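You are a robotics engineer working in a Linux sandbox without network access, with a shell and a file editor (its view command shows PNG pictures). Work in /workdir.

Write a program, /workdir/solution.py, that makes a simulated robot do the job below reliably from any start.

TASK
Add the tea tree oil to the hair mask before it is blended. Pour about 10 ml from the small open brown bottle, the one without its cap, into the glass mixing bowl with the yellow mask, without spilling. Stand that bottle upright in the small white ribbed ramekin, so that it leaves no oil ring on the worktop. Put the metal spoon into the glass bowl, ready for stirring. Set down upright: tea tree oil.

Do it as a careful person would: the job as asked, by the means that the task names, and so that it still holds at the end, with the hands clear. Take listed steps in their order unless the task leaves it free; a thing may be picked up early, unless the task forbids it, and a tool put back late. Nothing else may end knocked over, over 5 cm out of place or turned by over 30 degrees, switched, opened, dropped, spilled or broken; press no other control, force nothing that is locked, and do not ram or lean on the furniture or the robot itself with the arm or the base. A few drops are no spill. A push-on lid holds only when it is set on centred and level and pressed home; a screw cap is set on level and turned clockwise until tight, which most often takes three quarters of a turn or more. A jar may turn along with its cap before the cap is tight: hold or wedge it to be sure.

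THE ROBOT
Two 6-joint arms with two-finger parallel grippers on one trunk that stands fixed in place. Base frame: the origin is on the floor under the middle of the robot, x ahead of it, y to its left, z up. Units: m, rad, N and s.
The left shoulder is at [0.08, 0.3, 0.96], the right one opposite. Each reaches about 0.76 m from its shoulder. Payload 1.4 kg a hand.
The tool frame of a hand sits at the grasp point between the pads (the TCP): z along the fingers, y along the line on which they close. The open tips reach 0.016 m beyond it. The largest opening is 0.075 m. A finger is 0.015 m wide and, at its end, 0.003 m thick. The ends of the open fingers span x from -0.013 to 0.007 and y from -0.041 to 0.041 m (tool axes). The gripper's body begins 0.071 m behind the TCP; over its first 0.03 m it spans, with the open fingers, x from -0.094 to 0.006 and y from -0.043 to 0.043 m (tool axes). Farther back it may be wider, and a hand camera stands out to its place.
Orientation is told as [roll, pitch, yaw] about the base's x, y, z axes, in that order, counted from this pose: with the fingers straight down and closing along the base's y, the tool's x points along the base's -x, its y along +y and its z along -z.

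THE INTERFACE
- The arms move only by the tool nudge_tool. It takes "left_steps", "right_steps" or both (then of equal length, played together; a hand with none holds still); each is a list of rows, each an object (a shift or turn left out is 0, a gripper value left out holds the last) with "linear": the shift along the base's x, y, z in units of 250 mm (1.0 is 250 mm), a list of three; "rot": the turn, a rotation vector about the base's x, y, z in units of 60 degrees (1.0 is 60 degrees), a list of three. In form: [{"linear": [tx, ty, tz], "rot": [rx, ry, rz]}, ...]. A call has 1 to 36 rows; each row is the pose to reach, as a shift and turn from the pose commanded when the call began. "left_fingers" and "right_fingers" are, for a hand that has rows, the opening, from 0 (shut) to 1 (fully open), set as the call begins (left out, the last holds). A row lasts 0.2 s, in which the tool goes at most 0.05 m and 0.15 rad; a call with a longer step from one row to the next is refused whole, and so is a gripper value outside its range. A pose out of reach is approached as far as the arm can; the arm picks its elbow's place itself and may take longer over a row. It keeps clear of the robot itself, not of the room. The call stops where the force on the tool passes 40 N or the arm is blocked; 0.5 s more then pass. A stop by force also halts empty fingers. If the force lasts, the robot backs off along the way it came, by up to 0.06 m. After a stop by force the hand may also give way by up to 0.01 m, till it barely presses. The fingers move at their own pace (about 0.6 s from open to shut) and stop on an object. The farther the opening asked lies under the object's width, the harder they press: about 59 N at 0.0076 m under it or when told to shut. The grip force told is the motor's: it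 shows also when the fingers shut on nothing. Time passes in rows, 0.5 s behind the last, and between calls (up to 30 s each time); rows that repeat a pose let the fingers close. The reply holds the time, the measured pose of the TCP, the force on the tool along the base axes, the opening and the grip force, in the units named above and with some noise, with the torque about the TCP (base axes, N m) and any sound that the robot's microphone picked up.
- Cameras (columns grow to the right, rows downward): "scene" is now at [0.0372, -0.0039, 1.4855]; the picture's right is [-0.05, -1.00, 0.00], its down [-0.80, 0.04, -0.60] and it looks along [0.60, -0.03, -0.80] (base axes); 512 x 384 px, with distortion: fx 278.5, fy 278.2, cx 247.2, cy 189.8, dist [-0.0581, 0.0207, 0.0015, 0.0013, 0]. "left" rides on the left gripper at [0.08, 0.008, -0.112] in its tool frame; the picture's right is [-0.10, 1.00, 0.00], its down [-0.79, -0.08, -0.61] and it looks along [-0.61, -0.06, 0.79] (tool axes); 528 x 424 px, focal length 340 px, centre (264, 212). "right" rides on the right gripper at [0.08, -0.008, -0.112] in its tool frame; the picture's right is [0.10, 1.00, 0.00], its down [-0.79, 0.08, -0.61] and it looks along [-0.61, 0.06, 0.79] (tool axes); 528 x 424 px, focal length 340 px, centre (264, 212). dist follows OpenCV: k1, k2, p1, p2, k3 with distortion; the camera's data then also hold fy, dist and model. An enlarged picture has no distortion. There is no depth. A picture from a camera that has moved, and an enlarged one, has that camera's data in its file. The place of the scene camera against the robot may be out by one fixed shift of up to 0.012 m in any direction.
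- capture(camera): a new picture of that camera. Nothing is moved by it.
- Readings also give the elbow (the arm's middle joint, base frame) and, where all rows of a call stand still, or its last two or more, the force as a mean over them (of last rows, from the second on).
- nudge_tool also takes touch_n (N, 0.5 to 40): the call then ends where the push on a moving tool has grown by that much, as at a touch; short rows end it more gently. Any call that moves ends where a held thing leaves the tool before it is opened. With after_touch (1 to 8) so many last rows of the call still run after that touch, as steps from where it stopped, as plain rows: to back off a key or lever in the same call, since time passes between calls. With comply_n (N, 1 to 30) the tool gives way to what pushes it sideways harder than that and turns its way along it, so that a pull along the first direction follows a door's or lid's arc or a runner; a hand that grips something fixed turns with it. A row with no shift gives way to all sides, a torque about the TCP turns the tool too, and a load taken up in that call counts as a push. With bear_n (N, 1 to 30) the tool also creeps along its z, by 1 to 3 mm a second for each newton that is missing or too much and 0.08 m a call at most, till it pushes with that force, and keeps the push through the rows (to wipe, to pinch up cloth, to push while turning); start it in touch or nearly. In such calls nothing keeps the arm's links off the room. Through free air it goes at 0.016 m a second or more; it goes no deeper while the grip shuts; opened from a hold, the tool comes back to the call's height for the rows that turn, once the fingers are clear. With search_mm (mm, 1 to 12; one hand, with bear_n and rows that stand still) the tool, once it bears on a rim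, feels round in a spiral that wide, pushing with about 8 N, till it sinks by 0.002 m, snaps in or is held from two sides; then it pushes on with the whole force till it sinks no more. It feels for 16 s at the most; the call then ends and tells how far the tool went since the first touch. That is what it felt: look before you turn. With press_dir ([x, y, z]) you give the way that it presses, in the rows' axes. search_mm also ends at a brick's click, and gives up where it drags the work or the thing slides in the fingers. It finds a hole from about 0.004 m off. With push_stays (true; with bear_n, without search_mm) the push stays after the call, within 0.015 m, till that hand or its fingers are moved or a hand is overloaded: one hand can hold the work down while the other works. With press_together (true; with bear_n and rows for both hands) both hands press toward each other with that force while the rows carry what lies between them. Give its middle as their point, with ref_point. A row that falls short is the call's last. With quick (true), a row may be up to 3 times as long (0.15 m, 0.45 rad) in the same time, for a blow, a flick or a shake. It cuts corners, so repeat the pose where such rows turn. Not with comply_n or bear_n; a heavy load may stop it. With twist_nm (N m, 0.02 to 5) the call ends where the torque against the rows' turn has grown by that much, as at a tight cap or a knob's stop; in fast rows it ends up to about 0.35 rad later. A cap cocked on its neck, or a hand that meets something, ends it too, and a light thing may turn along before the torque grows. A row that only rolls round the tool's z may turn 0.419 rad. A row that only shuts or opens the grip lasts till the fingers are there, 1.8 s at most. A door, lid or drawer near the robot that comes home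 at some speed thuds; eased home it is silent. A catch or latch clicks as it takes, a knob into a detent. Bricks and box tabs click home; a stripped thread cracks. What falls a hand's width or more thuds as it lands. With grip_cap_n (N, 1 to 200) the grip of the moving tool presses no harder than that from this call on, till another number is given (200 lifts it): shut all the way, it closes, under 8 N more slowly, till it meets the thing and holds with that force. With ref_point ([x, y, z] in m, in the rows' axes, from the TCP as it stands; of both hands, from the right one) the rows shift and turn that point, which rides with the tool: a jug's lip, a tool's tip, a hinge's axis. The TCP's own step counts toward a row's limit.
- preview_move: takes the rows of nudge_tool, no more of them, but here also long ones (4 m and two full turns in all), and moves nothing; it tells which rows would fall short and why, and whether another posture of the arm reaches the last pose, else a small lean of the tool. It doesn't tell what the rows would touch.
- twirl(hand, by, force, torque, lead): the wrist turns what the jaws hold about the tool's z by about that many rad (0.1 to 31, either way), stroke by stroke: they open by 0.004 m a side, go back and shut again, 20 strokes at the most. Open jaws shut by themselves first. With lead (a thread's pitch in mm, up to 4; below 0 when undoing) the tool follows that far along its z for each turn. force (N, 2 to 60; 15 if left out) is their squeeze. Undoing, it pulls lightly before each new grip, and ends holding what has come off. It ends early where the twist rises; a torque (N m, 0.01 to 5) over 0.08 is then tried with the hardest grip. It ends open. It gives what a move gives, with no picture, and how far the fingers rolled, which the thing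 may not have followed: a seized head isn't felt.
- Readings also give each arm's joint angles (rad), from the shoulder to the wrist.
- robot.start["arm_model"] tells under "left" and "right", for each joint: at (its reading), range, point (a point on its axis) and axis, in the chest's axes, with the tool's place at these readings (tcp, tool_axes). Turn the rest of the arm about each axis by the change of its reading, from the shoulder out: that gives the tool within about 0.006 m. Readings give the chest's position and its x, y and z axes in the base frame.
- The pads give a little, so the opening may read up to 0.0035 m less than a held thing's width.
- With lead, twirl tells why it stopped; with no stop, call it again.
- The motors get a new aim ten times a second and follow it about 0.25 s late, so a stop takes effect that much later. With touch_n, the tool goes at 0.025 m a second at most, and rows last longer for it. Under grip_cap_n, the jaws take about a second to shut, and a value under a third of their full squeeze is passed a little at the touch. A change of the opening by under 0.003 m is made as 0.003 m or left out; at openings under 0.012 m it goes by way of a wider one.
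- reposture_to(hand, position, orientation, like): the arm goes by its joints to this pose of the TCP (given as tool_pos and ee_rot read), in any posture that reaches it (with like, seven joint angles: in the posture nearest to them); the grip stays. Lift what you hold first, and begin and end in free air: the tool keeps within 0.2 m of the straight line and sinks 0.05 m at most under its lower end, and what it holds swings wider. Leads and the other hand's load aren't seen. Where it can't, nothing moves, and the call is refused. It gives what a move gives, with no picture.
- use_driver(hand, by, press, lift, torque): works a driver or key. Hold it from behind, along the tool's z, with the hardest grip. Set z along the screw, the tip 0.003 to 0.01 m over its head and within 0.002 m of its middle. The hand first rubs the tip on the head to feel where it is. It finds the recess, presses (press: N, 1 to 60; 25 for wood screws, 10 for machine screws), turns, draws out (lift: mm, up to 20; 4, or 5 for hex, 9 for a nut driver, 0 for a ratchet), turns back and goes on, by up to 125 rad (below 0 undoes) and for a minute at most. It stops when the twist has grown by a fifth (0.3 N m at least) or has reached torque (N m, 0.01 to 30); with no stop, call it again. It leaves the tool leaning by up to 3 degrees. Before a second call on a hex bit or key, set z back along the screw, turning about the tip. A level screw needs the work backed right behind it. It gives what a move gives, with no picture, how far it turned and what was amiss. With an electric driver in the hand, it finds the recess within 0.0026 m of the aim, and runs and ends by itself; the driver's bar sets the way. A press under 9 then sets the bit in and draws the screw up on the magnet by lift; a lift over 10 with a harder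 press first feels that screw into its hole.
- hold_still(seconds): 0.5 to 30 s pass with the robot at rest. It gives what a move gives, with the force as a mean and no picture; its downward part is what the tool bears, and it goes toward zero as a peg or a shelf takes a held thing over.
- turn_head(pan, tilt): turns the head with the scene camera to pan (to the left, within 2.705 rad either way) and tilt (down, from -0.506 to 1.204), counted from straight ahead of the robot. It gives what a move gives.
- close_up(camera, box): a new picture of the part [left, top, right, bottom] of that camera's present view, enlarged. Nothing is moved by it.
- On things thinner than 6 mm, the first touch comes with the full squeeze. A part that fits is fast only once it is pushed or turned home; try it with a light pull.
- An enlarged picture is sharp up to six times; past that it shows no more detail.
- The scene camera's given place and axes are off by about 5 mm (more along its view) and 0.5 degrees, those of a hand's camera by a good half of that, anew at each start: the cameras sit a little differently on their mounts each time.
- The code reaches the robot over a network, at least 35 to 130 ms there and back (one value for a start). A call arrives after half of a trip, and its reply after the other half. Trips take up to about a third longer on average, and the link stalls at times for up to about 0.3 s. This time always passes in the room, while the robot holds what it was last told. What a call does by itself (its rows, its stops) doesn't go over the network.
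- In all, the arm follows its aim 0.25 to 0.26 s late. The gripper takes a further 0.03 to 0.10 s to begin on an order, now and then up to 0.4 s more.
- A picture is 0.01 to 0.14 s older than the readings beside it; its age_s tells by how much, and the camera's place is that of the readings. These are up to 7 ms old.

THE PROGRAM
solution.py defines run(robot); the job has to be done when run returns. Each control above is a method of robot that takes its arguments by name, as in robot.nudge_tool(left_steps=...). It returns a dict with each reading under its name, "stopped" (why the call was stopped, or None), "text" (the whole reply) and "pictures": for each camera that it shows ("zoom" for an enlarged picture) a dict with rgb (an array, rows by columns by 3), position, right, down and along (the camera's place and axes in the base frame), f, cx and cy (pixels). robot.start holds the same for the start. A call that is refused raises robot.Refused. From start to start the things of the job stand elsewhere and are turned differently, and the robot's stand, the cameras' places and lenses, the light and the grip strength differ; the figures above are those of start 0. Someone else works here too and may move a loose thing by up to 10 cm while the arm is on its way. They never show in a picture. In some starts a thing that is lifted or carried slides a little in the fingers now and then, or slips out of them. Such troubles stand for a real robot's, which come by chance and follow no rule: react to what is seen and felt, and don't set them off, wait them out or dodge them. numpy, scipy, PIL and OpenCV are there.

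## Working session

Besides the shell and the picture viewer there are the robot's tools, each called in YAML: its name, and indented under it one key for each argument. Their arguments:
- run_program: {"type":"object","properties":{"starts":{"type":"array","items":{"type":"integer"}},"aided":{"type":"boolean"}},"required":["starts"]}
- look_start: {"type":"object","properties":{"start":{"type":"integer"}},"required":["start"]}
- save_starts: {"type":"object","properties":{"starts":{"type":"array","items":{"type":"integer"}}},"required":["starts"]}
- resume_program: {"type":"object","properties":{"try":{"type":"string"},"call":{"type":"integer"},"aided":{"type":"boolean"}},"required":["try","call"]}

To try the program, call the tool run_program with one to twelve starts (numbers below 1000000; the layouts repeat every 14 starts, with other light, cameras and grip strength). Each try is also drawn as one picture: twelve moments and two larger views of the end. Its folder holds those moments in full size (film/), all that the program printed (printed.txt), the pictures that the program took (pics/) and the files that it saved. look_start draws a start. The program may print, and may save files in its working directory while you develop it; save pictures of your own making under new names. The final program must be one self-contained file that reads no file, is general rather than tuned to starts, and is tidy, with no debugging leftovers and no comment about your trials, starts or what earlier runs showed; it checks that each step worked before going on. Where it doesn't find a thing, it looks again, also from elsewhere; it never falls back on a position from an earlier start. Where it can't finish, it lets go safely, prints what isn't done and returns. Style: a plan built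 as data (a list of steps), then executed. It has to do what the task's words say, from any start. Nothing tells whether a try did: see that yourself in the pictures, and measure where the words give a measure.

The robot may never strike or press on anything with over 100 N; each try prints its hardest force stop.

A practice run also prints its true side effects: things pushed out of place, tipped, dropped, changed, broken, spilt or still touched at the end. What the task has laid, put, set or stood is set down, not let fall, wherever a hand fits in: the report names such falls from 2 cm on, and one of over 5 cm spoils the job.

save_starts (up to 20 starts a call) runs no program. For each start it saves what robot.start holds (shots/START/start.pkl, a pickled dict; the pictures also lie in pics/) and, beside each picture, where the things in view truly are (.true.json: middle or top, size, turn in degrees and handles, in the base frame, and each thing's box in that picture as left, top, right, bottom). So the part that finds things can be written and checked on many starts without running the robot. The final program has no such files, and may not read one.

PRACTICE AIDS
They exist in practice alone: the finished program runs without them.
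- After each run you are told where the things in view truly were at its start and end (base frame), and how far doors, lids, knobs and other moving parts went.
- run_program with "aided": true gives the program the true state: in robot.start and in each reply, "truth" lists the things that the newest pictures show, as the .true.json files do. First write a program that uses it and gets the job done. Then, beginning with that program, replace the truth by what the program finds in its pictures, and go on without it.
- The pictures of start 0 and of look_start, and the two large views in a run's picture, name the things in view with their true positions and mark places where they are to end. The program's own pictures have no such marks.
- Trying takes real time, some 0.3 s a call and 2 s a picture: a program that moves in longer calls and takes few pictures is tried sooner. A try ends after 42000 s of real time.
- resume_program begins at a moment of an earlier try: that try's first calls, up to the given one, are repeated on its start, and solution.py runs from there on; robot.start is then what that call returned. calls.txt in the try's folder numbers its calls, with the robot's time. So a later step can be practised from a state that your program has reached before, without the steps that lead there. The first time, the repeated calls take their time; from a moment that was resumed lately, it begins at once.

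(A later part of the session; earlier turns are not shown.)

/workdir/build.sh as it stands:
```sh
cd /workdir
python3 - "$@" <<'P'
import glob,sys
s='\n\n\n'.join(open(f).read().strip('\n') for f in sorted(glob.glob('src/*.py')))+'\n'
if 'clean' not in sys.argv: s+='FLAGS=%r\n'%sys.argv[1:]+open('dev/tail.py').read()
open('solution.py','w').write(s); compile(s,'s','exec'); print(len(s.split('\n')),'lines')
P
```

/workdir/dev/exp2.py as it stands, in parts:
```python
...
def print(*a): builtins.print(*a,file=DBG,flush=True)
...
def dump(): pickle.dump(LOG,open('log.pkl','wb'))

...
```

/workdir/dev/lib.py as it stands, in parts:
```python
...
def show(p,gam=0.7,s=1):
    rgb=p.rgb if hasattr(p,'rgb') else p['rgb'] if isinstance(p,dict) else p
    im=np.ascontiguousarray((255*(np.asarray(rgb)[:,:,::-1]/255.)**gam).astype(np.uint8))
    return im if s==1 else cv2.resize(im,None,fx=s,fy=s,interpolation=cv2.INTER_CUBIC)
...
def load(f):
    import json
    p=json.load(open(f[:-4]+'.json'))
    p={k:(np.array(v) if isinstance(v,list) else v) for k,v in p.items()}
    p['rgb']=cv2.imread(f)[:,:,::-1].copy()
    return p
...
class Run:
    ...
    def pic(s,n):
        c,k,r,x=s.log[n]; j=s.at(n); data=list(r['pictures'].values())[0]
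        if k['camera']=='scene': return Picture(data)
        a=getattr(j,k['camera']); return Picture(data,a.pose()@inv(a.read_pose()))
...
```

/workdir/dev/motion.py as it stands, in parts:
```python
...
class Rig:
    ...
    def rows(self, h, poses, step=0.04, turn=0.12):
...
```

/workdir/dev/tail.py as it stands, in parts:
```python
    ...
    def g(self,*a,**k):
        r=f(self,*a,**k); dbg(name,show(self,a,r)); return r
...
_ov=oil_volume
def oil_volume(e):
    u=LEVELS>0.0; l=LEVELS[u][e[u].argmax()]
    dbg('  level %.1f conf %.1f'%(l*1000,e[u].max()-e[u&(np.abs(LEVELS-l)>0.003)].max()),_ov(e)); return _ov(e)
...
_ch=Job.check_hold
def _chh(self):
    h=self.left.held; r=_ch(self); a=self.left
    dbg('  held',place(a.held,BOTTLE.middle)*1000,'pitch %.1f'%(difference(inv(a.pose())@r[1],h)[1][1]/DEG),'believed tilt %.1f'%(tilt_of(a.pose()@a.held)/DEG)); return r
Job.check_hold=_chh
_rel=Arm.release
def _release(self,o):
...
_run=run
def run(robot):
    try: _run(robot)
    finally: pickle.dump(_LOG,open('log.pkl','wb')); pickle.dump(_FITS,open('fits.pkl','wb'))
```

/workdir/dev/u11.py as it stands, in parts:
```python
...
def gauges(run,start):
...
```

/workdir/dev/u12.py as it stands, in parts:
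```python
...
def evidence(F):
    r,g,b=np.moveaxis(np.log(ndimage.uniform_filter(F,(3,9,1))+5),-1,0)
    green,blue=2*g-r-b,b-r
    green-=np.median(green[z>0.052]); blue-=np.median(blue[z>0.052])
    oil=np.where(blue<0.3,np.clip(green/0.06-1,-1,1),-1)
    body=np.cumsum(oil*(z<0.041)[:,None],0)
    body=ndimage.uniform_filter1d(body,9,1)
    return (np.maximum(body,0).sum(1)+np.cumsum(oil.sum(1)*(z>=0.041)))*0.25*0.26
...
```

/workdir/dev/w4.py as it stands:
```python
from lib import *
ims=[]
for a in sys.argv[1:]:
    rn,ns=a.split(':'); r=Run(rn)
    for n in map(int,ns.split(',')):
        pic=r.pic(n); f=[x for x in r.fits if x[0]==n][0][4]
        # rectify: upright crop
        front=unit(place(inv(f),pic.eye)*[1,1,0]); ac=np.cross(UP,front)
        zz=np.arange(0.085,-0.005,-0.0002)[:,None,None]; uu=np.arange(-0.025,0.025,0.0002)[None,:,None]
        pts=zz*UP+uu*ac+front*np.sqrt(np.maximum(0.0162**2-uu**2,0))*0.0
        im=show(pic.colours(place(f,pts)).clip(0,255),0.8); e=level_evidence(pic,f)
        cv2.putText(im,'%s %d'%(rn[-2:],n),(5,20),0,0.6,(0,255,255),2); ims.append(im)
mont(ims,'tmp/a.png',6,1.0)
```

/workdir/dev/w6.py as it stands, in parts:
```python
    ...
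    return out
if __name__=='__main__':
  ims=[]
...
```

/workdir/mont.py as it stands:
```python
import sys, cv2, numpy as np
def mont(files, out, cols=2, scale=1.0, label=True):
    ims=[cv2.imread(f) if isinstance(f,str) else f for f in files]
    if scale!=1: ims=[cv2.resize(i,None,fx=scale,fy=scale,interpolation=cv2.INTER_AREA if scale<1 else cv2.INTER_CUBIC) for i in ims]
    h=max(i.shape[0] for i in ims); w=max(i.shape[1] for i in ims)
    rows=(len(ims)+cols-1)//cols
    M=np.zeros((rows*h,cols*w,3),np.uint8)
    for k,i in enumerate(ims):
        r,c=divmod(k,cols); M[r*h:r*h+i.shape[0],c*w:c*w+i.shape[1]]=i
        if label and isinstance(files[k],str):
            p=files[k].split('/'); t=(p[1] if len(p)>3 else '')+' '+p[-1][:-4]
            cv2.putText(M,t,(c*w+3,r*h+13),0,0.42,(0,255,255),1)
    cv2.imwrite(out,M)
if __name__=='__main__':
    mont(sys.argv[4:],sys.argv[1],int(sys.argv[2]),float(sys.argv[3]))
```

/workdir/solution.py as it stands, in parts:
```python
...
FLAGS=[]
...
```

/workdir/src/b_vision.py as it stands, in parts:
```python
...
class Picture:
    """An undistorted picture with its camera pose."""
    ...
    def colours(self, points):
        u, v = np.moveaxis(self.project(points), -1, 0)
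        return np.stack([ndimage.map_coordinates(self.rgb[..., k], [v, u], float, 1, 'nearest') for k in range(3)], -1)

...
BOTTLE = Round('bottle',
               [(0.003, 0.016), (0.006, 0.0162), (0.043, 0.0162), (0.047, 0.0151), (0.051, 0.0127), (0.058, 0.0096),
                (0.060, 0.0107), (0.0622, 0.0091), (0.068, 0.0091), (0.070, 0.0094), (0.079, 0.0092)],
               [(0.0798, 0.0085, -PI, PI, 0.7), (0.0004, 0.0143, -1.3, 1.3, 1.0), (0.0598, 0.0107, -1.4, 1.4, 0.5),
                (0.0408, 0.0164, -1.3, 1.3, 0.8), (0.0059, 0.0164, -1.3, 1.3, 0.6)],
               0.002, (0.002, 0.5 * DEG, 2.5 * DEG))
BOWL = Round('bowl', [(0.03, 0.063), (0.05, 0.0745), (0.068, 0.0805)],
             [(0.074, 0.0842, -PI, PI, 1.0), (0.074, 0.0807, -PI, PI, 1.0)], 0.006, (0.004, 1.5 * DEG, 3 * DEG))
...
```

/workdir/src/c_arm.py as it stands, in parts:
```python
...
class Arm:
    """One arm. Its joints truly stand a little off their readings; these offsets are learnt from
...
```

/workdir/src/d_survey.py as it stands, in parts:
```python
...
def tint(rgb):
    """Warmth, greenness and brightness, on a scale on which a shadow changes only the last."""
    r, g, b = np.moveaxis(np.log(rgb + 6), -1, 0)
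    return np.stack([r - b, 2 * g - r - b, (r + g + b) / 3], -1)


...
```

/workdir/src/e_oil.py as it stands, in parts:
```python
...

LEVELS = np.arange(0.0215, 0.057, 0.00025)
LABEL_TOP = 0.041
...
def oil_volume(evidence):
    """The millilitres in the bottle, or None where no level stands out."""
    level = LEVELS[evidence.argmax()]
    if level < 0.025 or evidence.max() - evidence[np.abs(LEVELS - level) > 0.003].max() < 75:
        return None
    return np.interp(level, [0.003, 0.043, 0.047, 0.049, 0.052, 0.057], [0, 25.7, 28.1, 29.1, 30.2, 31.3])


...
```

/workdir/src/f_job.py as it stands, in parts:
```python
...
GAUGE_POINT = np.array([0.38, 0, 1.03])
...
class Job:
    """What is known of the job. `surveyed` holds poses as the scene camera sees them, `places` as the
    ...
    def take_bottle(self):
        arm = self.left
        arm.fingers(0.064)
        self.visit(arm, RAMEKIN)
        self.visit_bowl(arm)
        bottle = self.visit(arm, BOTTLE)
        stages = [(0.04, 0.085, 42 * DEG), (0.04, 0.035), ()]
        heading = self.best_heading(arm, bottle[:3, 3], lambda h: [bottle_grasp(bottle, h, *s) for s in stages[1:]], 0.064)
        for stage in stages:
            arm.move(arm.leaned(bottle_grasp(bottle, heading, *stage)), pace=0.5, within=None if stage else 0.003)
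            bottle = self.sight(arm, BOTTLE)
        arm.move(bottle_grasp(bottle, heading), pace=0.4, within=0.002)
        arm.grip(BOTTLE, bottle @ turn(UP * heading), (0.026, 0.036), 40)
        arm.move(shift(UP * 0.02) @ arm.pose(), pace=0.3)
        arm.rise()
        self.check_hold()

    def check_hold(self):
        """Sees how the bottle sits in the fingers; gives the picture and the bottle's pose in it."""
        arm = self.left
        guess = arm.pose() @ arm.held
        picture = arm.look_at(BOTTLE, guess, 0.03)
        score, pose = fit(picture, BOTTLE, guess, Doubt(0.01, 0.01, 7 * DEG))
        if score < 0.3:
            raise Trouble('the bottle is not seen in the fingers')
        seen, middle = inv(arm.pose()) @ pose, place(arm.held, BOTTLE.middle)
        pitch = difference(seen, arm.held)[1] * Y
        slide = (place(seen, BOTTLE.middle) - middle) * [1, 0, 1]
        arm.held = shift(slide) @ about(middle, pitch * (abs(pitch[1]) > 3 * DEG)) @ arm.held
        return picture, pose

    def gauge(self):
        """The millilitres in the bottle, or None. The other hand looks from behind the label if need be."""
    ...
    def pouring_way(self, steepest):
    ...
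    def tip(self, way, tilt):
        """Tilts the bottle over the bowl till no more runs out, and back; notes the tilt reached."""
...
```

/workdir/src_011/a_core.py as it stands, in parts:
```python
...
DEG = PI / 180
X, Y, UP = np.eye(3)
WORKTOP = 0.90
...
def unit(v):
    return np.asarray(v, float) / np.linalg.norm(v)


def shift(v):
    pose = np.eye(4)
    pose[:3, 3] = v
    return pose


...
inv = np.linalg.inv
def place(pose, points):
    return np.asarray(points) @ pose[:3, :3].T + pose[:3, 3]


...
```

```bash
cd /workdir; for s in 42 43 47; do grep " level " runs/015_start$s/dbg.txt | cut -c1-40 | tr '\n' ';'; echo; done; python3 dev/w4.py 014_start38:59,76,89 015_start44:54,67,80; cat dev/lib.py; cat dev/lev3.py
```

```text
[35] STEP read the level of the oil t=58;[38]   level 49.3 conf 993.6 29.19166666;[38]   level 49.3 conf 993.6 29.19166666;[51]   level 40.8 conf 376.3 24.25437500;[51]   level 40.8 conf 376.3 24.25437500;[64]   level 34.3 conf 272.1 20.07812500;[64]   level 34.3 conf 272.1 20.07812500;
[35] STEP read the level of the oil t=56;[39]   level 49.0 conf 1006.4 29.1000000;[39]   level 49.0 conf 1006.4 29.1000000;[52]   level 40.8 conf 290.2 24.25437500;[52]   level 40.8 conf 290.2 24.25437500;[65]   level 33.0 conf 270.0 19.27500000;[65]   level 33.0 conf 270.0 19.27500000;
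[34] STEP read the level of the oil t=55;[39]   level 49.0 conf 942.6 29.10000000;[39]   level 49.0 conf 942.6 29.10000000;[52]   level 40.5 conf 542.9 24.09375000;[52]   level 40.5 conf 542.9 24.09375000;[65]   level 32.3 conf 463.5 18.79312500;[65]   level 32.3 conf 463.5 18.79312500;
import sys, pickle, glob, os, time
sys.path.insert(0,'/workdir')
from mont import mont
src='\n'.join(open(f).read() for f in sorted(glob.glob('/workdir/src/*.py')))
exec(compile(src,'src','exec'))
np.set_printoptions(precision=3,suppress=True,linewidth=170)
class FakeRobot:
    def __init__(s,start): s.start=pickle.load(open('/workdir/shots/%d/start.pkl'%start,'rb'))
def arms(start=0):
    link=Link(FakeRobot(start)); return Arm(link,'left'),Arm(link,'right')
def show(p,gam=0.7,s=1):
    rgb=p.rgb if hasattr(p,'rgb') else p['rgb'] if isinstance(p,dict) else p
    im=np.ascontiguousarray((255*(np.asarray(rgb)[:,:,::-1]/255.)**gam).astype(np.uint8))
    return im if s==1 else cv2.resize(im,None,fx=s,fy=s,interpolation=cv2.INTER_CUBIC)
def dots(im,pic,pts,s=1,col=(255,255,0),r=16):
    for u,v in pic.project(pts):
        if abs(u)<1e4 and abs(v)<1e4: cv2.circle(im,(int(((u+.5)*s-.5)*16),int(((v+.5)*s-.5)*16)),r,col,-1,cv2.LINE_AA,4)
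    return im
def draw(pic,model,pose,im=None,s=1,col=(255,255,0)):
    if im is None: im=show(pic,s=s)
    o=model.outline(pose,pic.eye)
    return dots(im,pic,o[0][o[2]>0],s,col)
def load(f):
    import json
    p=json.load(open(f[:-4]+'.json'))
    p={k:(np.array(v) if isinstance(v,list) else v) for k,v in p.items()}
    p['rgb']=cv2.imread(f)[:,:,::-1].copy()
    return p
def pics(run): return [(os.path.basename(f)[:-4],load(f)) for f in sorted(glob.glob(run+'/pics/*.png')) if not os.path.basename(f).startswith('000')]
BOWLS=[(0.528,-0.124),(0.557,-0.041),(0.617,-0.039),(0.488,-0.12),(0.517,-0.169),(0.441,-0.11),(0.456,-0.069),(0.478,-0.09),(0.468,-0.088),(0.562,-0.128),(0.489,-0.028),(0.448,-0.114),(0.419,-0.19),(0.583,-0.055)]

MODELS={m.name:m for m in (BOTTLE,BOWL,RAMEKIN,SPOON)}
class Run:
    def __init__(s,d):
        s.d=d=glob.glob('/workdir/runs/'+d)[0]; s.log=pickle.load(open(d+'/log.pkl','rb')); s.fits=pickle.load(open(d+'/fits.pkl','rb'))
        class Rb: start=s.log[0][2]
        s.job=Job(Rb)
    def at(s,n):
        j=s.job
        for c,k,r,x in s.log[:n+1]: j.link.state.update(r)
        x=s.log[n][3]; j.left.offsets,j.right.offsets=x['off']; j.left.held,j.right.held=x['held']; j.places={MODELS[k]:v for k,v in x['places'].items()}
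        return j
    def pic(s,n):
        c,k,r,x=s.log[n]; j=s.at(n); data=list(r['pictures'].values())[0]
        if k['camera']=='scene': return Picture(data)
        a=getattr(j,k['camera']); return Picture(data,a.pose()@inv(a.read_pose()))
    def shots(s,a=0,b=9999,cam=None): return [n for n,(c,k,r,x) in enumerate(s.log) if a<=n<=b and c in('capture','close_up') and (cam is None or k['camera'] in cam)]
    def im(s,n,guess=False):
        p=s.pic(n); im=show(p,0.85)
        for m,name,pp,g,f,sc in s.fits:
            if m==n:
                if guess: draw(p,MODELS[name],g,im,col=(255,0,255))
                draw(p,MODELS[name],f,im); cv2.putText(im,'%.2f'%sc,(60,20),0,0.6,(0,255,255),2)
        cv2.putText(im,str(n),(5,20),0,0.6,(0,255,255),2); return im
    def truth(s,n,name):
        for c,k,r,x in s.log[:n+1][::-1]:
            for t in r.get('truth',[]):
                if name in t['name']: return t
from lib import *
for d in sorted(glob.glob('/workdir/runs/'+sys.argv[1])):
    r=Run(os.path.basename(d)); o=[]
    for n,name,pp,guess,f,sc in r.fits:
        if name=='bottle' and np.linalg.norm(f[:3,3]-GAUGE_POINT)<0.05 and r.log[n][1]['camera']!='scene':
            e=level_evidence(r.pic(n),f); l=LEVELS[e.argmax()]
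            o.append('%d%s %.1f(%d)'%(n,r.log[n][1]['camera'][0],l*1000,e.max()-e[np.abs(LEVELS-l)>0.003].max()))
    print(os.path.basename(d),*o)
```

View /workdir/tmp/a.png

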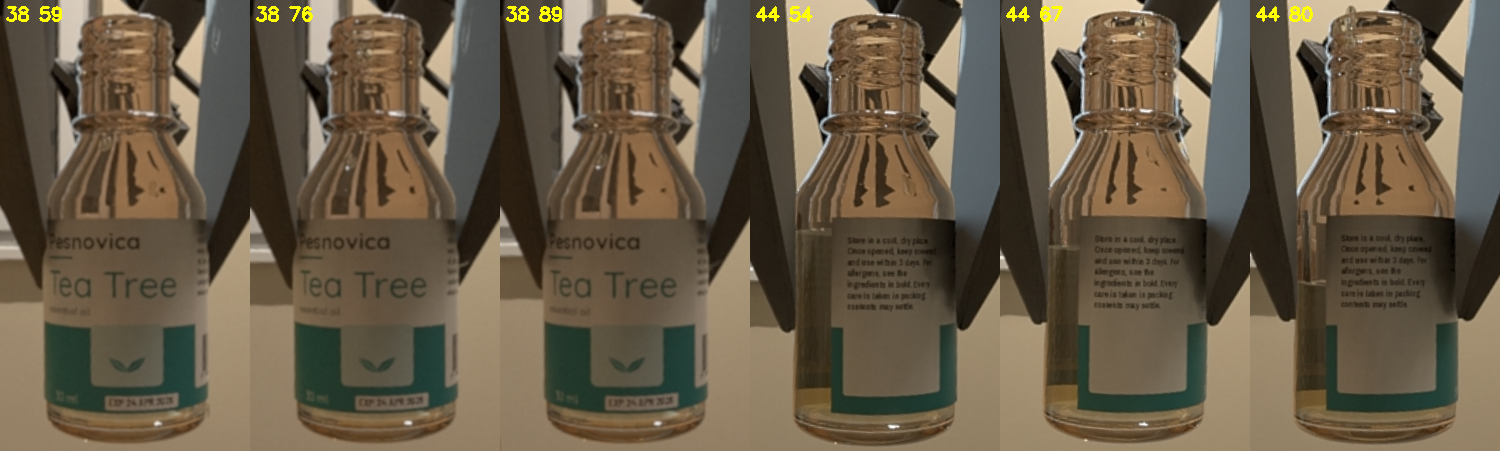

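```bash
cd /workdir; python3 dev/w4.py 015_start42:51,64 015_start43:52,65 015_start47:52,65; python3 dev/lev3.py '01[2-5]*'
```

```text
012_start2 38l 49.0(970) 50l 37.0(130) 52r 21.5(0) 54r 25.8(35) 56r 21.5(0) 70l 34.5(167) 72r 21.5(0) 74r 25.8(31) 76r 21.5(0)
012_start4 37l 48.8(982) 49l 21.5(0) 51r 37.5(112) 65l 21.5(0) 67r 33.0(222)
012_start7 36l 48.5(1023) 48l 33.5(491) 60l 32.5(483)
012_start9 37l 49.0(958) 49l 37.8(225) 51r 21.5(0) 53r 21.5(0) 55r 21.5(0) 69l 35.0(244) 71r 21.5(0) 73r 21.5(0) 75r 21.5(0)
013_start25 68l 47.5(821) 81l 21.5(0) 83r 36.8(405) 98l 21.5(0) 100r 30.8(454)
013_start27 42l 49.0(1008) 55l 37.3(113) 68l 33.3(172)
013_start29 38l 48.8(936) 51l 40.0(345) 64l 31.5(368)
013_start31 40l 49.0(1024) 53l 35.8(365) 66l 31.5(381)
013_start33 37l 49.3(992) 50l 38.3(504) 63l 35.0(445) 76l 30.5(462)
013_start34 40l 48.8(944) 53l 21.5(0) 55r 39.0(441) 70l 21.5(0) 72r 33.5(552)
014_start36 46l 48.8(1001) 59l 21.5(0) 61r 38.3(349) 76l 30.8(21) 78r 31.5(499)
014_start38 46l 48.8(955) 59l 21.5(0) 61r 39.0(200) 76l 40.5(107) 89l 21.5(0) 91r 24.5(424) 93r 24.8(386) 95r 24.5(507)
015_start40
015_start42 38l 49.3(993) 51l 40.8(376) 64l 34.3(272)
015_start43 39l 49.0(1006) 52l 40.8(290) 65l 33.0(269)
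015_start44 41l 49.0(1012) 54l 38.3(125) 67l 35.0(160) 80l 28.3(179)
015_start45 42l 48.8(993) 55l 38.0(249) 68l 33.5(322)
015_start46 37l 48.3(938) 50l 21.5(0) 52r 36.3(237) 67l 21.5(0) 69r 36.3(251) 84l 21.5(0) 86r 32.3(296)
015_start47 39l 49.0(942) 52l 40.5(542) 65l 32.3(463)
015_start48 43l 48.8(985) 56l 21.5(0) 58r 39.3(553) 73l 21.5(0) 75r 34.8(456) 90l 21.5(0) 92r 31.8(522)
```

View /workdir/tmp/a.png

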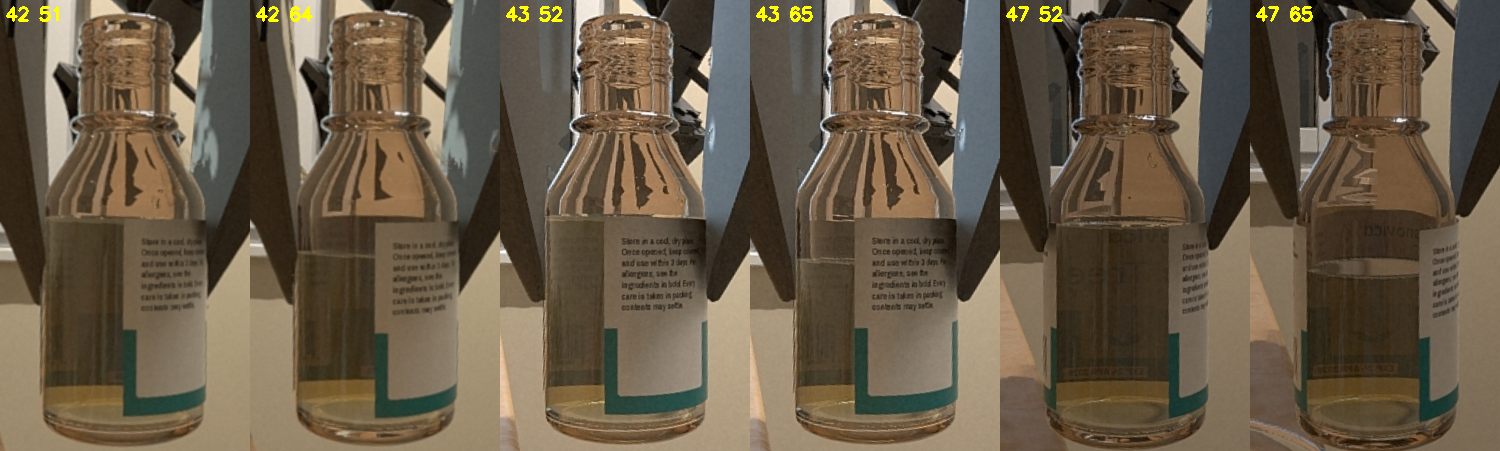

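```bash
cd /workdir; cat > dev/col.py <<'P'
from lib import *
import pickle
ZS=np.arange(0.003,0.057,0.00025); out=[]
for d in sorted(glob.glob('/workdir/runs/0[01]*')):
    if not os.path.exists(d+'/fits.pkl') or not os.path.exists(d+'/log.pkl'): continue
    try: r=Run(os.path.basename(d))
    except Exception as e: print(d,e); continue
    for n,name,pp,guess,f,sc in r.fits:
        if name=='bottle' and np.linalg.norm(f[:3,3]-GAUGE_POINT)<0.05 and r.log[n][1].get('camera') in('left','right') and sc>0.35:
            p=r.pic(n); out.append((os.path.basename(d),n,r.log[n][1]['camera'][0],dict(rgb=p.rgb,pose=p.pose,f=p.f,centre=p.centre),f))
pickle.dump(out,open('/workdir/tmp/gauges.pkl','wb')); print(len(out))
P
python3 dev/col.py
cat > dev/col2.py <<'P'
from lib import *
G=pickle.load(open('/workdir/tmp/gauges.pkl','rb'))
def mk(d):
    P=d['pose']; return Picture(dict(rgb=d['rgb'],position=P[:3,3],right=P[:3,0],down=P[:3,1],along=P[:3,2],f=d['f'],cx=d['centre'][0]+.5,cy=d['centre'][1]+.5))
def strip(picture,pose,ZS):
    front = unit(place(inv(pose), picture.eye) * [1, 1, 0])
    across = np.linspace(-0.9, 0.9, 110)[:, None]
    around = across * np.cross(UP, front) + np.sqrt(1 - across ** 2) * front
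    points = ZS[:, None, None] * UP + np.interp(ZS, BOTTLE.z, BOTTLE.r)[:, None, None] * around
    return picture.colours(place(pose, points))
if __name__=='__main__':
    ZS=np.arange(0.003,0.057,0.00025); ims=[]
    for name,n,cam,d,f in G[int(sys.argv[1])::int(sys.argv[2])]:
        c=strip(mk(d),f,ZS); t=tint(ndimage.uniform_filter(c,(3,9,1))); t=t-np.median(t[ZS>0.052],(0,1))
        w=t[...,0]
        a=show(c[::-1].clip(0,255),0.8); b=cv2.applyColorMap(np.clip((w[::-1]+1.5)/2*255,0,255).astype(np.uint8),cv2.COLORMAP_JET)
        im=np.ascontiguousarray(np.hstack([a,b])); cv2.putText(im,'%s %d%s'%(name[-2:],n,cam),(2,12),0,0.45,(0,255,255),1); ims.append(im)
    mont(ims[:28],'tmp/a.png',7,1.0)
P
python3 dev/col2.py 2 4
```

```text
100
```

View /workdir/tmp/a.png

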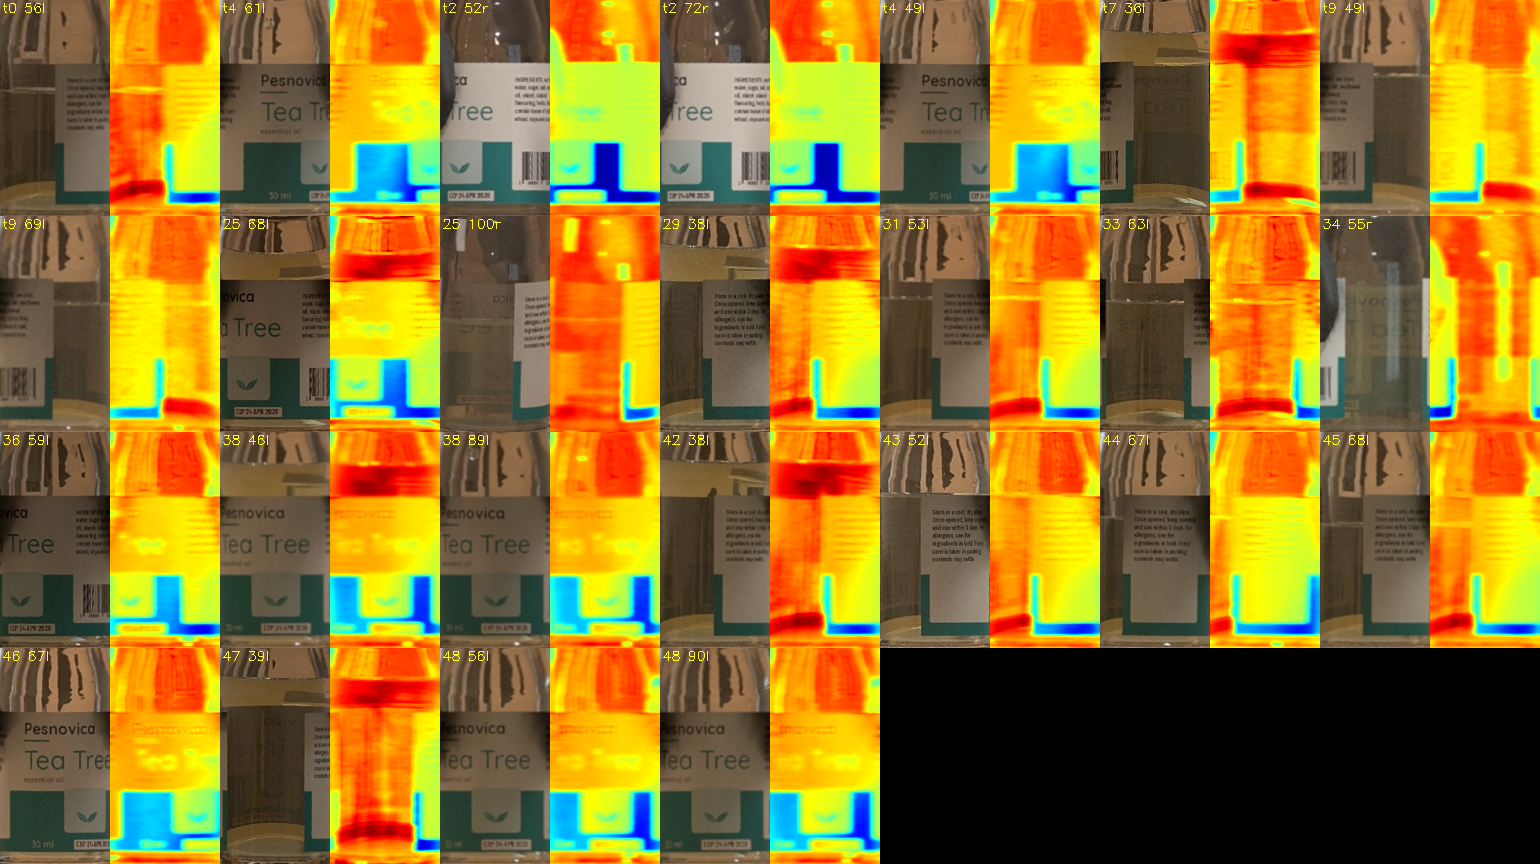

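```bash
cd /workdir; cat > dev/col3.py <<'P'
from col2 import *
ZS=np.arange(0.003,0.057,0.00025); allm=[]; rows=[]
for name,n,cam,d,f in G:
    c=strip(mk(d),f,ZS); t=tint(ndimage.uniform_filter(c,(3,9,1))); t=t-np.median(t[ZS>0.052],(0,1))
    m=t[(ZS>0.005)&(ZS<0.011),:,0].min(0); allm.append(m)
    rows.append(cv2.applyColorMap(np.clip((np.tile(m,(4,1))+1.5)/2*255,0,255).astype(np.uint8),cv2.COLORMAP_JET))
allm=np.array(allm); cams=np.array([g[2] for g in G])
for c in 'lr':
    h,e=np.histogram(allm[cams==c],np.arange(-1.5,0.6,0.1)); print(c,*['%.1f:%d'%x for x in zip(e,h)])
P
python3 dev/col3.py
```

```text
l -1.5:7 -1.4:20 -1.3:665 -1.2:902 -1.1:734 -1.0:1594 -0.9:1048 -0.8:177 -0.7:91 -0.6:55 -0.5:103 -0.4:132 -0.3:174 -0.2:819 -0.1:944 0.0:15 0.1:0 0.2:0 0.3:0 0.4:0
r -1.5:215 -1.4:324 -1.3:162 -1.2:326 -1.1:813 -1.0:163 -0.9:98 -0.8:40 -0.7:37 -0.6:29 -0.5:44 -0.4:66 -0.3:82 -0.2:262 -0.1:590 0.0:224 0.1:0 0.2:0 0.3:0 0.4:0
```

```bash
cd /workdir; for r in runs/002* runs/003* runs/004* runs/005* runs/007* runs/008* runs/011_start0; do echo "== $r: $(ls $r | tr '\n' ' ')"; head -c 700 $r/printed.txt; done; ls dev; grep -l -i "spill" dev/* src_011/* 2>/dev/null
```

```text
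== runs/002_start1: pics 
== runs/003_start0: calls.txt film film.png pics printed.txt solution.py 
/workdir/runs/003_start0 ['Refused', 'start']
[{'name': 'tea tree oil bottle', 'centre': [0.544, 0.037, 0.94], 'size': [0.032, 0.032, 0.08], 'yaw': 18.0, 'tilt': 0, 'foot_top_z': [0.9, 0.98]}, {'name': 'glass mixing bowl', 'centre': [0.528, -0.124, 0.937], 'size': [0.169, 0.166, 0.075], 'yaw': 174.0, 'tilt': 0, 'foot_top_z': [0.9, 0.975]}, {'name': 'ramekin', 'centre': [0.543, 0.285, 0.923], 'size': [0.09, 0.088, 0.046], 'yaw': 140.0, 'tilt': 0, 'foot_top_z': [0.9, 0.946]}, {'name': 'spoon', 'centre': [0.513, -0.382, 0.909], 'size': [0.189, 0.039, 0.018], 'yaw': 162.0, 'tilt': 0, 'foot_top_z': [0.9, 0.918], 'handles': [[0.538, -0.39, 0.908]]}, {'name': 'lid', 'centre': [0.45, 0.1, 0.909], 's== runs/004_start0: calls.txt film film.png log.pkl pics printed.txt solution.py 
[ 0.41241107  0.3333891   0.98805479  0.62035445  1.53576939 -0.01369225] 0.9155355519978371
[-0.0004  0.0045  0.0067] [-0.11128283 -0.32786504  0.5079973 ]
[ 0.41241107  0.3333891   0.98805479  0.62035445  1.53576939 -0.01369225] 0.9155355519978371
[ 0.0013 -0.0019 -0.0015] [-0.0565518  -0.1636304  -0.23304567]
[ 0.52275619  0.37214448  0.92497154  0.84570276  1.63200879 -1.53070604] 0.5287839632672979
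[-0.0005 -0.0002  0.0009] [-0.42613295 -0.04973541  0.25103515]
[0.30255625 0.39166644 0.89523661 0.85962214 1.4469236  1.48985024] 0.5696397559779356
[-0.0002 -0.0033 -0.0042] [ 0.66268754 -0.64373953 -0.59630704]
[ 0.24047103  0.15502752  1.66006973 -0.13601248  0.71415647 -1.65209023] 0.40== runs/005_start0: calls.txt film film.png log.pkl pics printed.txt solution.py 
{'centre': [0.544, 0.037, 0.94], 'size': [0.032, 0.032, 0.08], 'yaw': 18.0, 'tilt': 0, 'foot_top_z': [0.9, 0.98]}
t: 18.2
left_tool_pos: [0.541, 0.0243, 0.9557]
left_ee_rot: [-0.003, -0.949, -0.515]
left_ft_force: [-2.8, 2.4, 0.1]
left_mean force: [-3.49, 1.82, -0.03]
left_torque: [0.0, -0.01, 0.02]
left_opening: 0.0304
left_gripper_force: 27.4
left_joint angles: [0.52, 0.475, 0.0, 1.59, 0.127, 1.571, 0.002]
left_elbow: [0.182, 0.2301, 1.1952]
right_tool_pos: [0.3002, -0.6168, 1.122]
right_ee_rot: [0.0, -0.7, -0.904]
right_ft_force: [-1.1, 3.2, -2.7]
right_mean force: [-1.41, 2.66, -2.69]
right_torque: [0.05, 0.03, -0.04]
right_opening: 0.075
right_gripper_force: 0.1
right_joint angles: [-0.== runs/007_start0: calls.txt film film.png log.pkl pics printed.txt solution.py 
 ramekin 0.71 innov [20.4  1.8 -4.9] xyz err [-8.  -5.6  0.5] off [ 0.   0.8  1.2  2.4 -0.9  0.6]
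 bowl 0.29 innov [10.3 -0.   5.7] xyz err [ 22.3 -47.    2.6] off [-0.3  4.9 -1.3 -2.4 -0.9  1.2]
 bottle 0.64 innov [-3.1 -1.8 -4.3] xyz err [ 32.6 -18.1  -0.7] off [-0.8  4.7 -1.6 -1.8  0.7  1.3]
 bottle 0.55 innov [-3.  -0.7 -4.1] xyz err [ 18.4 -11.   -0.9] off [-1.1  4.4 -1.8 -1.3  0.5  0.5]
 bottle 0.49 innov [-4.2 -0.1 -1.1] xyz err [ 9.8 -6.8 -1.4] off [-1.1  4.  -1.6 -1.1  0.4  0.4]
at grasp [-8.3 -1.   5.6] [-0.1 -0.5 -0.2]
opening 0.0298
lean0 54.6 roll0 0.1
held 0.67 mid [ 1.4  0.5 -8.1] lean 53.0 roll -0.0 tilt 0.7/2.0 true 2 err [ 12.8 -12.2   1. ]
[(-1.0, 1, 130), (-1.0, 1, 120), == runs/008_start0: calls.txt film film.png log.pkl pics printed.txt solution.py 
 ramekin 0.88 innov [17.1  1.9 -4.7] xyz err [-8.6 -6.7  0.4] off [ 0.   0.6  1.2  2.4 -1.1  0.5]
 bowl 0.67 innov [ 5.4  0.2 -2.9] xyz err [-22.8 -12.   -0.4] off [ 0.2  0.1  1.7  4.3 -1.1  0.3]
 bottle 0.59 innov [-3.8 -0.6 -4.8] xyz err [-16.6  -5.6  -1.1] off [ 0.1 -0.2  1.3  4.9 -0.9 -0.2]
 bottle 0.59 innov [1.3 1.2 3.7] xyz err [-20.2  -1.5   0.2] off [-0.4 -0.1  1.6  4.4 -0.3  1.3]
 bottle 0.58 innov [ 0.4 -0.9 -1.5] xyz err [-16.5   3.3  -0.3] off [-0.8 -0.1  1.6  4.6 -0.3  0.8]
at grasp [ 1.5 -2.  -1.6] [ 0.2 -0.1  0.1]
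opening 0.0304
lean0 54.0 roll0 0.3
held 0.53 mid [-3.5  0.4 -0.4] lean 55.6 roll -0.2 tilt 3.3/1.6 true 2 err [-15.6   0.5   0.2]
[(np.float64(0.58), -1, 90), (np.== runs/011_start0: calls.txt dbg.txt film film.png fits.pkl log.pkl pics printed.txt solution.py 
Done: about 9.3 ml poured, the bottle stands in the ramekin, the spoon lies in the bowl.
__pycache__
base.py
col.py
col2.py
col3.py
d.sh
data.py
exp1.py
exp2.py
lev.py
lev2.py
lev3.py
lib.py
motion.py
see.py
slip.py
t1.py
t10.py
t11.py
t12.py
t13.py
t2.py
t3.py
t4.py
t5.py
t6.py
t7.py
t8.py
t9.py
tail.py
u1.py
u10.py
u11.py
u12.py
u13.py
u2.py
u3.py
u4.py
u5.py
u6.py
u7.py
u8.py
u9.py
v1.py
v2.py
v3.py
v4.py
v5.py
v6.py
v7.py
v8.py
v9.py
vision.py
w1.py
w2.py
w3.py
w4.py
w5.py
w6.py
w7.pyhead: cannot open 'runs/002_start1/printed.txt' for reading: No such file or directory
```

```bash
cd /workdir; for r in 005_start0 006_start3 007_start0 008_start0; do echo "=== $r"; tail -45 runs/$r/solution.py | cut -c1-170 | grep -n -i "spill\|table\|worktop\|tilt\|pour" | head -8; done; tail -12 runs/005_start0/printed.txt | cut -c1-200; tail -30 runs/005_start0/solution.py
```

```text
=== 005_start0
18:    def pour_pose(tilt):
19:        Rb = rotv(UP*(hw+np.radians(100))) @ rotv([0, tilt, 0])
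20:        return lip - Rb@UP*Lm + UP*0.07*max(0,np.cos(tilt))**2, Rb @ tool_axes(np.radians(-70), th)
21:    g.play('left', [pour_pose(0)], step=0.03)
31:        g.play('left', [pour_pose(np.radians(x)) for x in np.linspace(last, a, 6)[1:]], turn=0.08)
34:        P = pour_pose(np.radians(a))[0]
39:    g.play('left', [pour_pose(np.radians(x)) for x in np.linspace(last, 0, 12)[1:]])
=== 006_start3
1:    g.call('turn_head', pan=0.0, tilt=0.88)
=== 007_start0
=== 008_start0
60 31.9 {'centre': [0.516, -0.058, 1.054], 'size': [0.032, 0.032, 0.08], 'yaw': 31.0, 'tilt': 3, 'foot_top_z': [1.013, 1.095]} [ 0.516  -0.0775  1.0504] []
66 36.3 {'centre': [0.506, -0.14, 1.059], 'size': [0.032, 0.032, 0.08], 'yaw': 30.0, 'tilt': 62, 'foot_top_z': [1.022, 1.095]} [ 0.4957 -0.1557  1.0816] []
70 38.5 {'centre': [0.502, -0.139, 1.042], 'size': [0.032, 0.032, 0.08], 'yaw': 22.0, 'tilt': 67, 'foot_top_z': [1.008, 1.077]} [ 0.4905 -0.1539  1.0638] []
74 40.5 {'centre': [0.503, -0.14, 1.043], 'size': [0.032, 0.032, 0.08], 'yaw': 17.0, 'tilt': 71, 'foot_top_z': [1.011, 1.075]} [ 0.4911 -0.1544  1.0646] []
78 42.5 {'centre': [0.505, -0.142, 1.036], 'size': [0.032, 0.032, 0.08], 'yaw': 13.0, 'tilt': 75, 'foot_top_z': [1.006, 1.065]} [ 0.4922 -0.1561  1.0582] []
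82 44.5 {'centre': [0.505, -0.142, 1.042], 'size': [0.032, 0.032, 0.08], 'yaw': 5.0, 'tilt': 79, 'foot_top_z': [1.015, 1.069]} [ 0.4905 -0.1557  1.0642] []
86 46.4 {'centre': [0.505, -0.144, 1.048], 'size': [0.032, 0.032, 0.08], 'yaw': -5.0, 'tilt': 83, 'foot_top_z': [1.024, 1.073]} [ 0.4906 -0.157   1.0711] []
90 48.4 {'centre': [0.506, -0.143, 1.044], 'size': [0.032, 0.032, 0.08], 'yaw': -15.0, 'tilt': 87, 'foot_top_z': [1.021, 1.066]} [ 0.4902 -0.1567  1.0675] []
94 50.4 {'centre': [0.508, -0.144, 1.053], 'size': [0.032, 0.032, 0.08], 'yaw': -31.0, 'tilt': 91, 'foot_top_z': [1.033, 1.074]} [ 0.4904 -0.1557  1.0767] []
98 52.6 {'centre': [0.509, -0.145, 1.054], 'size': [0.032, 0.032, 0.08], 'yaw': -43.0, 'tilt': 95, 'foot_top_z': [1.031, 1.077]} [ 0.4907 -0.1556  1.0783] []
!! None ['left hand out of reach, approached as far as the arm can: row 14 (row 14: the arm is stretched; short by 0.006 m and 0.087 rad)']
{'centre': [0.496, -0.109, 1.03], 'size': [0.032, 0.032, 0.08], 'yaw': 38.0, 'tilt': 38, 'foot_top_z': [0.987, 1.073]} [ 0.4972 -0.1364  1.0948]
    Lm = 0.05
    lip = np.array([w[0], w[1], 1.07]) - 0.015*np.array([np.cos(hw), np.sin(hw), 0])
    def pour_pose(tilt):
        Rb = rotv(UP*(hw+np.radians(100))) @ rotv([0, tilt, 0])
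        return lip - Rb@UP*Lm + UP*0.07*max(0,np.cos(tilt))**2, Rb @ tool_axes(np.radians(-70), th)
    g.play('left', [pour_pose(0)], step=0.03)
    KR = g.kin['right']
    Rr = tool_axes(0.55, 0.9)
    cam = np.array([w[0], w[1], 1.05]) - 0.26*np.array([np.cos(.55), np.sin(.55), 0]) + UP*0.04
    pr = cam - Rr @ [0.08, -0.008, -0.112]
    pr = np.array([w[0]-0.06, w[1]-0.17, 1.08]); Rr = tool_axes(1.1, 0.85)
    q = KR.ik(pr, Rr, KR.at); print(q, KR.margin(q))
    g.joint_move('right', q)
    last = 0
    for a in [30, 50, 60, 66, 70, 74, 78, 82, 86, 90, 94, 98]:
        g.play('left', [pour_pose(np.radians(x)) for x in np.linspace(last, a, 6)[1:]], turn=0.08)
        last = a
        ps = g.shot('scene')
        P = pour_pose(np.radians(a))[0]
        print(a, g.now['t'], tr(g.now), g.pose('left')[0], [l for l in g.now['text'].split('\n') if 'sound' in l or 'hear' in l])
        g.zoom('scene', ps, lip-UP*0.06, 0.12)
        g.shot('left')
        g.shot('right')
    g.play('left', [pour_pose(np.radians(x)) for x in np.linspace(last, 0, 12)[1:]])
    p = g.shot('left'); print(tr(g.now), g.pose('left')[0])
    g.zoom('left', p, g.pose('left')[0]+UP*0.01, 0.07)
    g.shot('right')
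    ps = g.shot('scene')
    g.zoom('scene', ps, lip-UP*0.06, 0.12)
    g.save()
```

```bash
cd /workdir; cp -r src src_015; python3 - <<'P'
import re
p='src/e_oil.py'; s=open(p).read()
old=s[s.index("LEVELS = np.arange"):s.index("def oil_volume")]
new='''HEIGHTS = np.arange(0.005, 0.057, 0.00025)
LEVELS = HEIGHTS[HEIGHTS > 0.0214]
LABEL_TOP = 0.041
ML_PER_RAD = 1.2 / DEG


def level_evidence(picture, pose):
    """For each of LEVELS, how well the bottle's front shows oil below it and none above. The oil turns
    the brown glass greenish. Below the shoulder it shows only in the gap between the label's ends, where
    the teal band along the label's foot is missing."""
    front = unit(place(inv(pose), picture.eye) * [1, 1, 0])
    across = np.linspace(-0.9, 0.9, 110)[:, None]
    around = across * np.cross(UP, front) + np.sqrt(1 - across ** 2) * front
    points = HEIGHTS[:, None, None] * UP + np.interp(HEIGHTS, BOTTLE.z, BOTTLE.r)[:, None, None] * around
    tints = tint(ndimage.uniform_filter(picture.colours(place(pose, points)), (3, 9, 1)))
    tints -= np.median(tints[HEIGHTS > 0.052], (0, 1))
    teal = tints[HEIGHTS < 0.011, :, 0].min(0) < -0.5
    warm, green, _ = np.moveaxis(tints[-len(LEVELS):], -1, 0)
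    low_warm, low_green = (np.median(channel[LEVELS < 0.025], 0) for channel in (warm, green))
    gap, shoulder = ~teal & (low_green > 0.05) & (low_warm > -0.3), (LEVELS >= LABEL_TOP)[:, None]
    halfway = np.where(shoulder, 0.06, np.clip(low_green, 0.05, 0.2) / 2)
    return np.cumsum((np.clip(green / halfway - 1, -1, 1) * (gap | shoulder)).sum(1))


'''
s=s.replace(old,new).replace("if level < 0.025 or evidence.max()","if evidence.max()")
open(p,'w').write(s)
p='src/f_job.py'; s=open(p).read()
s=s.replace('''    def check_hold(self):
        """Sees how the bottle sits in the fingers; gives the picture and the bottle's pose in it."""''','''    def check_hold(self, least_pitch=3 * DEG):
        """Sees how the bottle sits in the fingers; gives the picture and the bottle's pose in it."""''')
s=s.replace("(abs(pitch[1]) > 3 * DEG)","(abs(pitch[1]) > least_pitch)")
s=s.replace('''        self.check_hold()
        try:''','''        self.check_hold(least_pitch=0)
        try:''')
open(p,'w').write(s)
p='dev/tail.py'; s=open(p).read()
s=s.replace("def _chh(self):","def _chh(self,**k):").replace("r=_ch(self);","r=_ch(self,**k);")
s=s.replace("_rel=Arm.release",'''if 'SPILL' in FLAGS:
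    def _pour(self):
        p=self.left.taken_at[:3,3].copy(); p[2]=WORKTOP; p[0]=min(p[0],0.52); self.places[BOWL]=shift(p)
        self.check_bowl=lambda:None
        global mask_offset
        mask_offset=lambda *a:np.zeros(3)
        way=self.pouring_way(90*DEG)
        import zlib
        tilt=[79,83,87,85][zlib.crc32(repr(round(self.link.state['pictures'].get('zoom',{'f':0})['f'])).encode())%1+int(FLAGS[-1])]
        self.tip(way,tilt*DEG); left=self.gauge(); print('tilt',self.last_tilt/DEG,'stock',self.stock,'left',left,'poured',self.stock-left)
        raise StopIteration
    Job.pour=_pour
    PLAN=[s._replace(action=_pour) if 'pour' in s.text else s for s in PLAN]
_rel=Arm.release''')
s=s.replace("    try: _run(robot)\n","    try: _run(robot)\n    except StopIteration: pass\n")
open(p,'w').write(s)
P
cat > dev/col4.py <<'P'
from col2 import *
last=None
for name,n,cam,d,f in G:
    e=level_evidence(mk(d),f); l=LEVELS[e.argmax()]
    if name!=last: print('\n'+name,end=' '); last=name
    print('%d%s %.1f(%d)'%(n,cam,l*1000,e.max()-e[np.abs(LEVELS-l)>0.003].max()),end=' ')
P
python3 dev/col4.py; echo; sh build.sh SPILL 1
```

```text
011_start0 34l 49.0(985) 45l 37.5(371) 56l 33.8(435) 
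011_start4 35l 49.0(1040) 46l 21.5(0) 48r 38.0(146) 61l 21.5(0) 63r 32.5(225) 
012_start2 38l 49.0(970) 50l 37.0(131) 52r 21.5(0) 54r 25.8(35) 56r 21.5(0) 70l 34.5(167) 72r 21.5(0) 74r 25.8(31) 76r 21.5(0) 
012_start4 37l 48.8(982) 49l 21.5(0) 51r 37.5(112) 65l 21.5(0) 67r 33.0(232) 
012_start7 36l 48.5(1023) 48l 33.5(500) 60l 32.5(483) 
012_start9 37l 49.0(958) 49l 37.8(224) 51r 21.5(0) 53r 21.5(0) 55r 21.5(0) 69l 35.0(247) 71r 21.5(0) 73r 21.5(0) 75r 21.5(0) 
013_start25 68l 47.5(821) 81l 21.5(0) 83r 36.8(405) 98l 21.5(0) 100r 30.8(493) 
013_start27 42l 49.0(1008) 55l 37.3(113) 68l 33.3(172) 
013_start29 38l 48.8(936) 51l 40.0(345) 64l 31.5(368) 
013_start31 40l 49.0(1024) 53l 35.8(365) 66l 31.5(381) 
013_start33 37l 49.3(992) 50l 38.3(510) 63l 35.0(455) 76l 30.5(510) 
013_start34 40l 48.8(944) 53l 21.5(0) 55r 39.0(440) 70l 21.5(0) 72r 33.5(612) 
014_start36 46l 48.8(1001) 59l 21.5(0) 61r 38.3(349) 76l 21.5(0) 78r 31.5(548) 
014_start38 46l 48.8(955) 59l 21.5(0) 61r 39.0(188) 76l 21.5(0) 89l 21.5(0) 91r 24.8(476) 93r 24.8(385) 95r 24.5(499) 
015_start42 38l 49.3(993) 51l 40.8(375) 64l 34.3(271) 
015_start43 39l 49.0(1006) 52l 40.8(290) 65l 33.0(270) 
015_start44 41l 49.0(1012) 54l 38.3(124) 67l 35.0(160) 80l 28.3(190) 
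015_start45 42l 48.8(993) 55l 38.0(248) 68l 33.5(322) 
015_start46 37l 48.3(938) 50l 21.5(0) 52r 36.3(237) 67l 21.5(0) 69r 36.3(251) 84l 21.5(0) 86r 32.3(296) 
015_start47 39l 49.0(942) 52l 40.5(543) 65l 32.3(497) 
015_start48 43l 48.8(985) 56l 21.5(0) 58r 39.3(553) 73l 21.5(0) 75r 34.8(456) 90l 21.5(0) 92r 31.8(522) 
1238 lines
```

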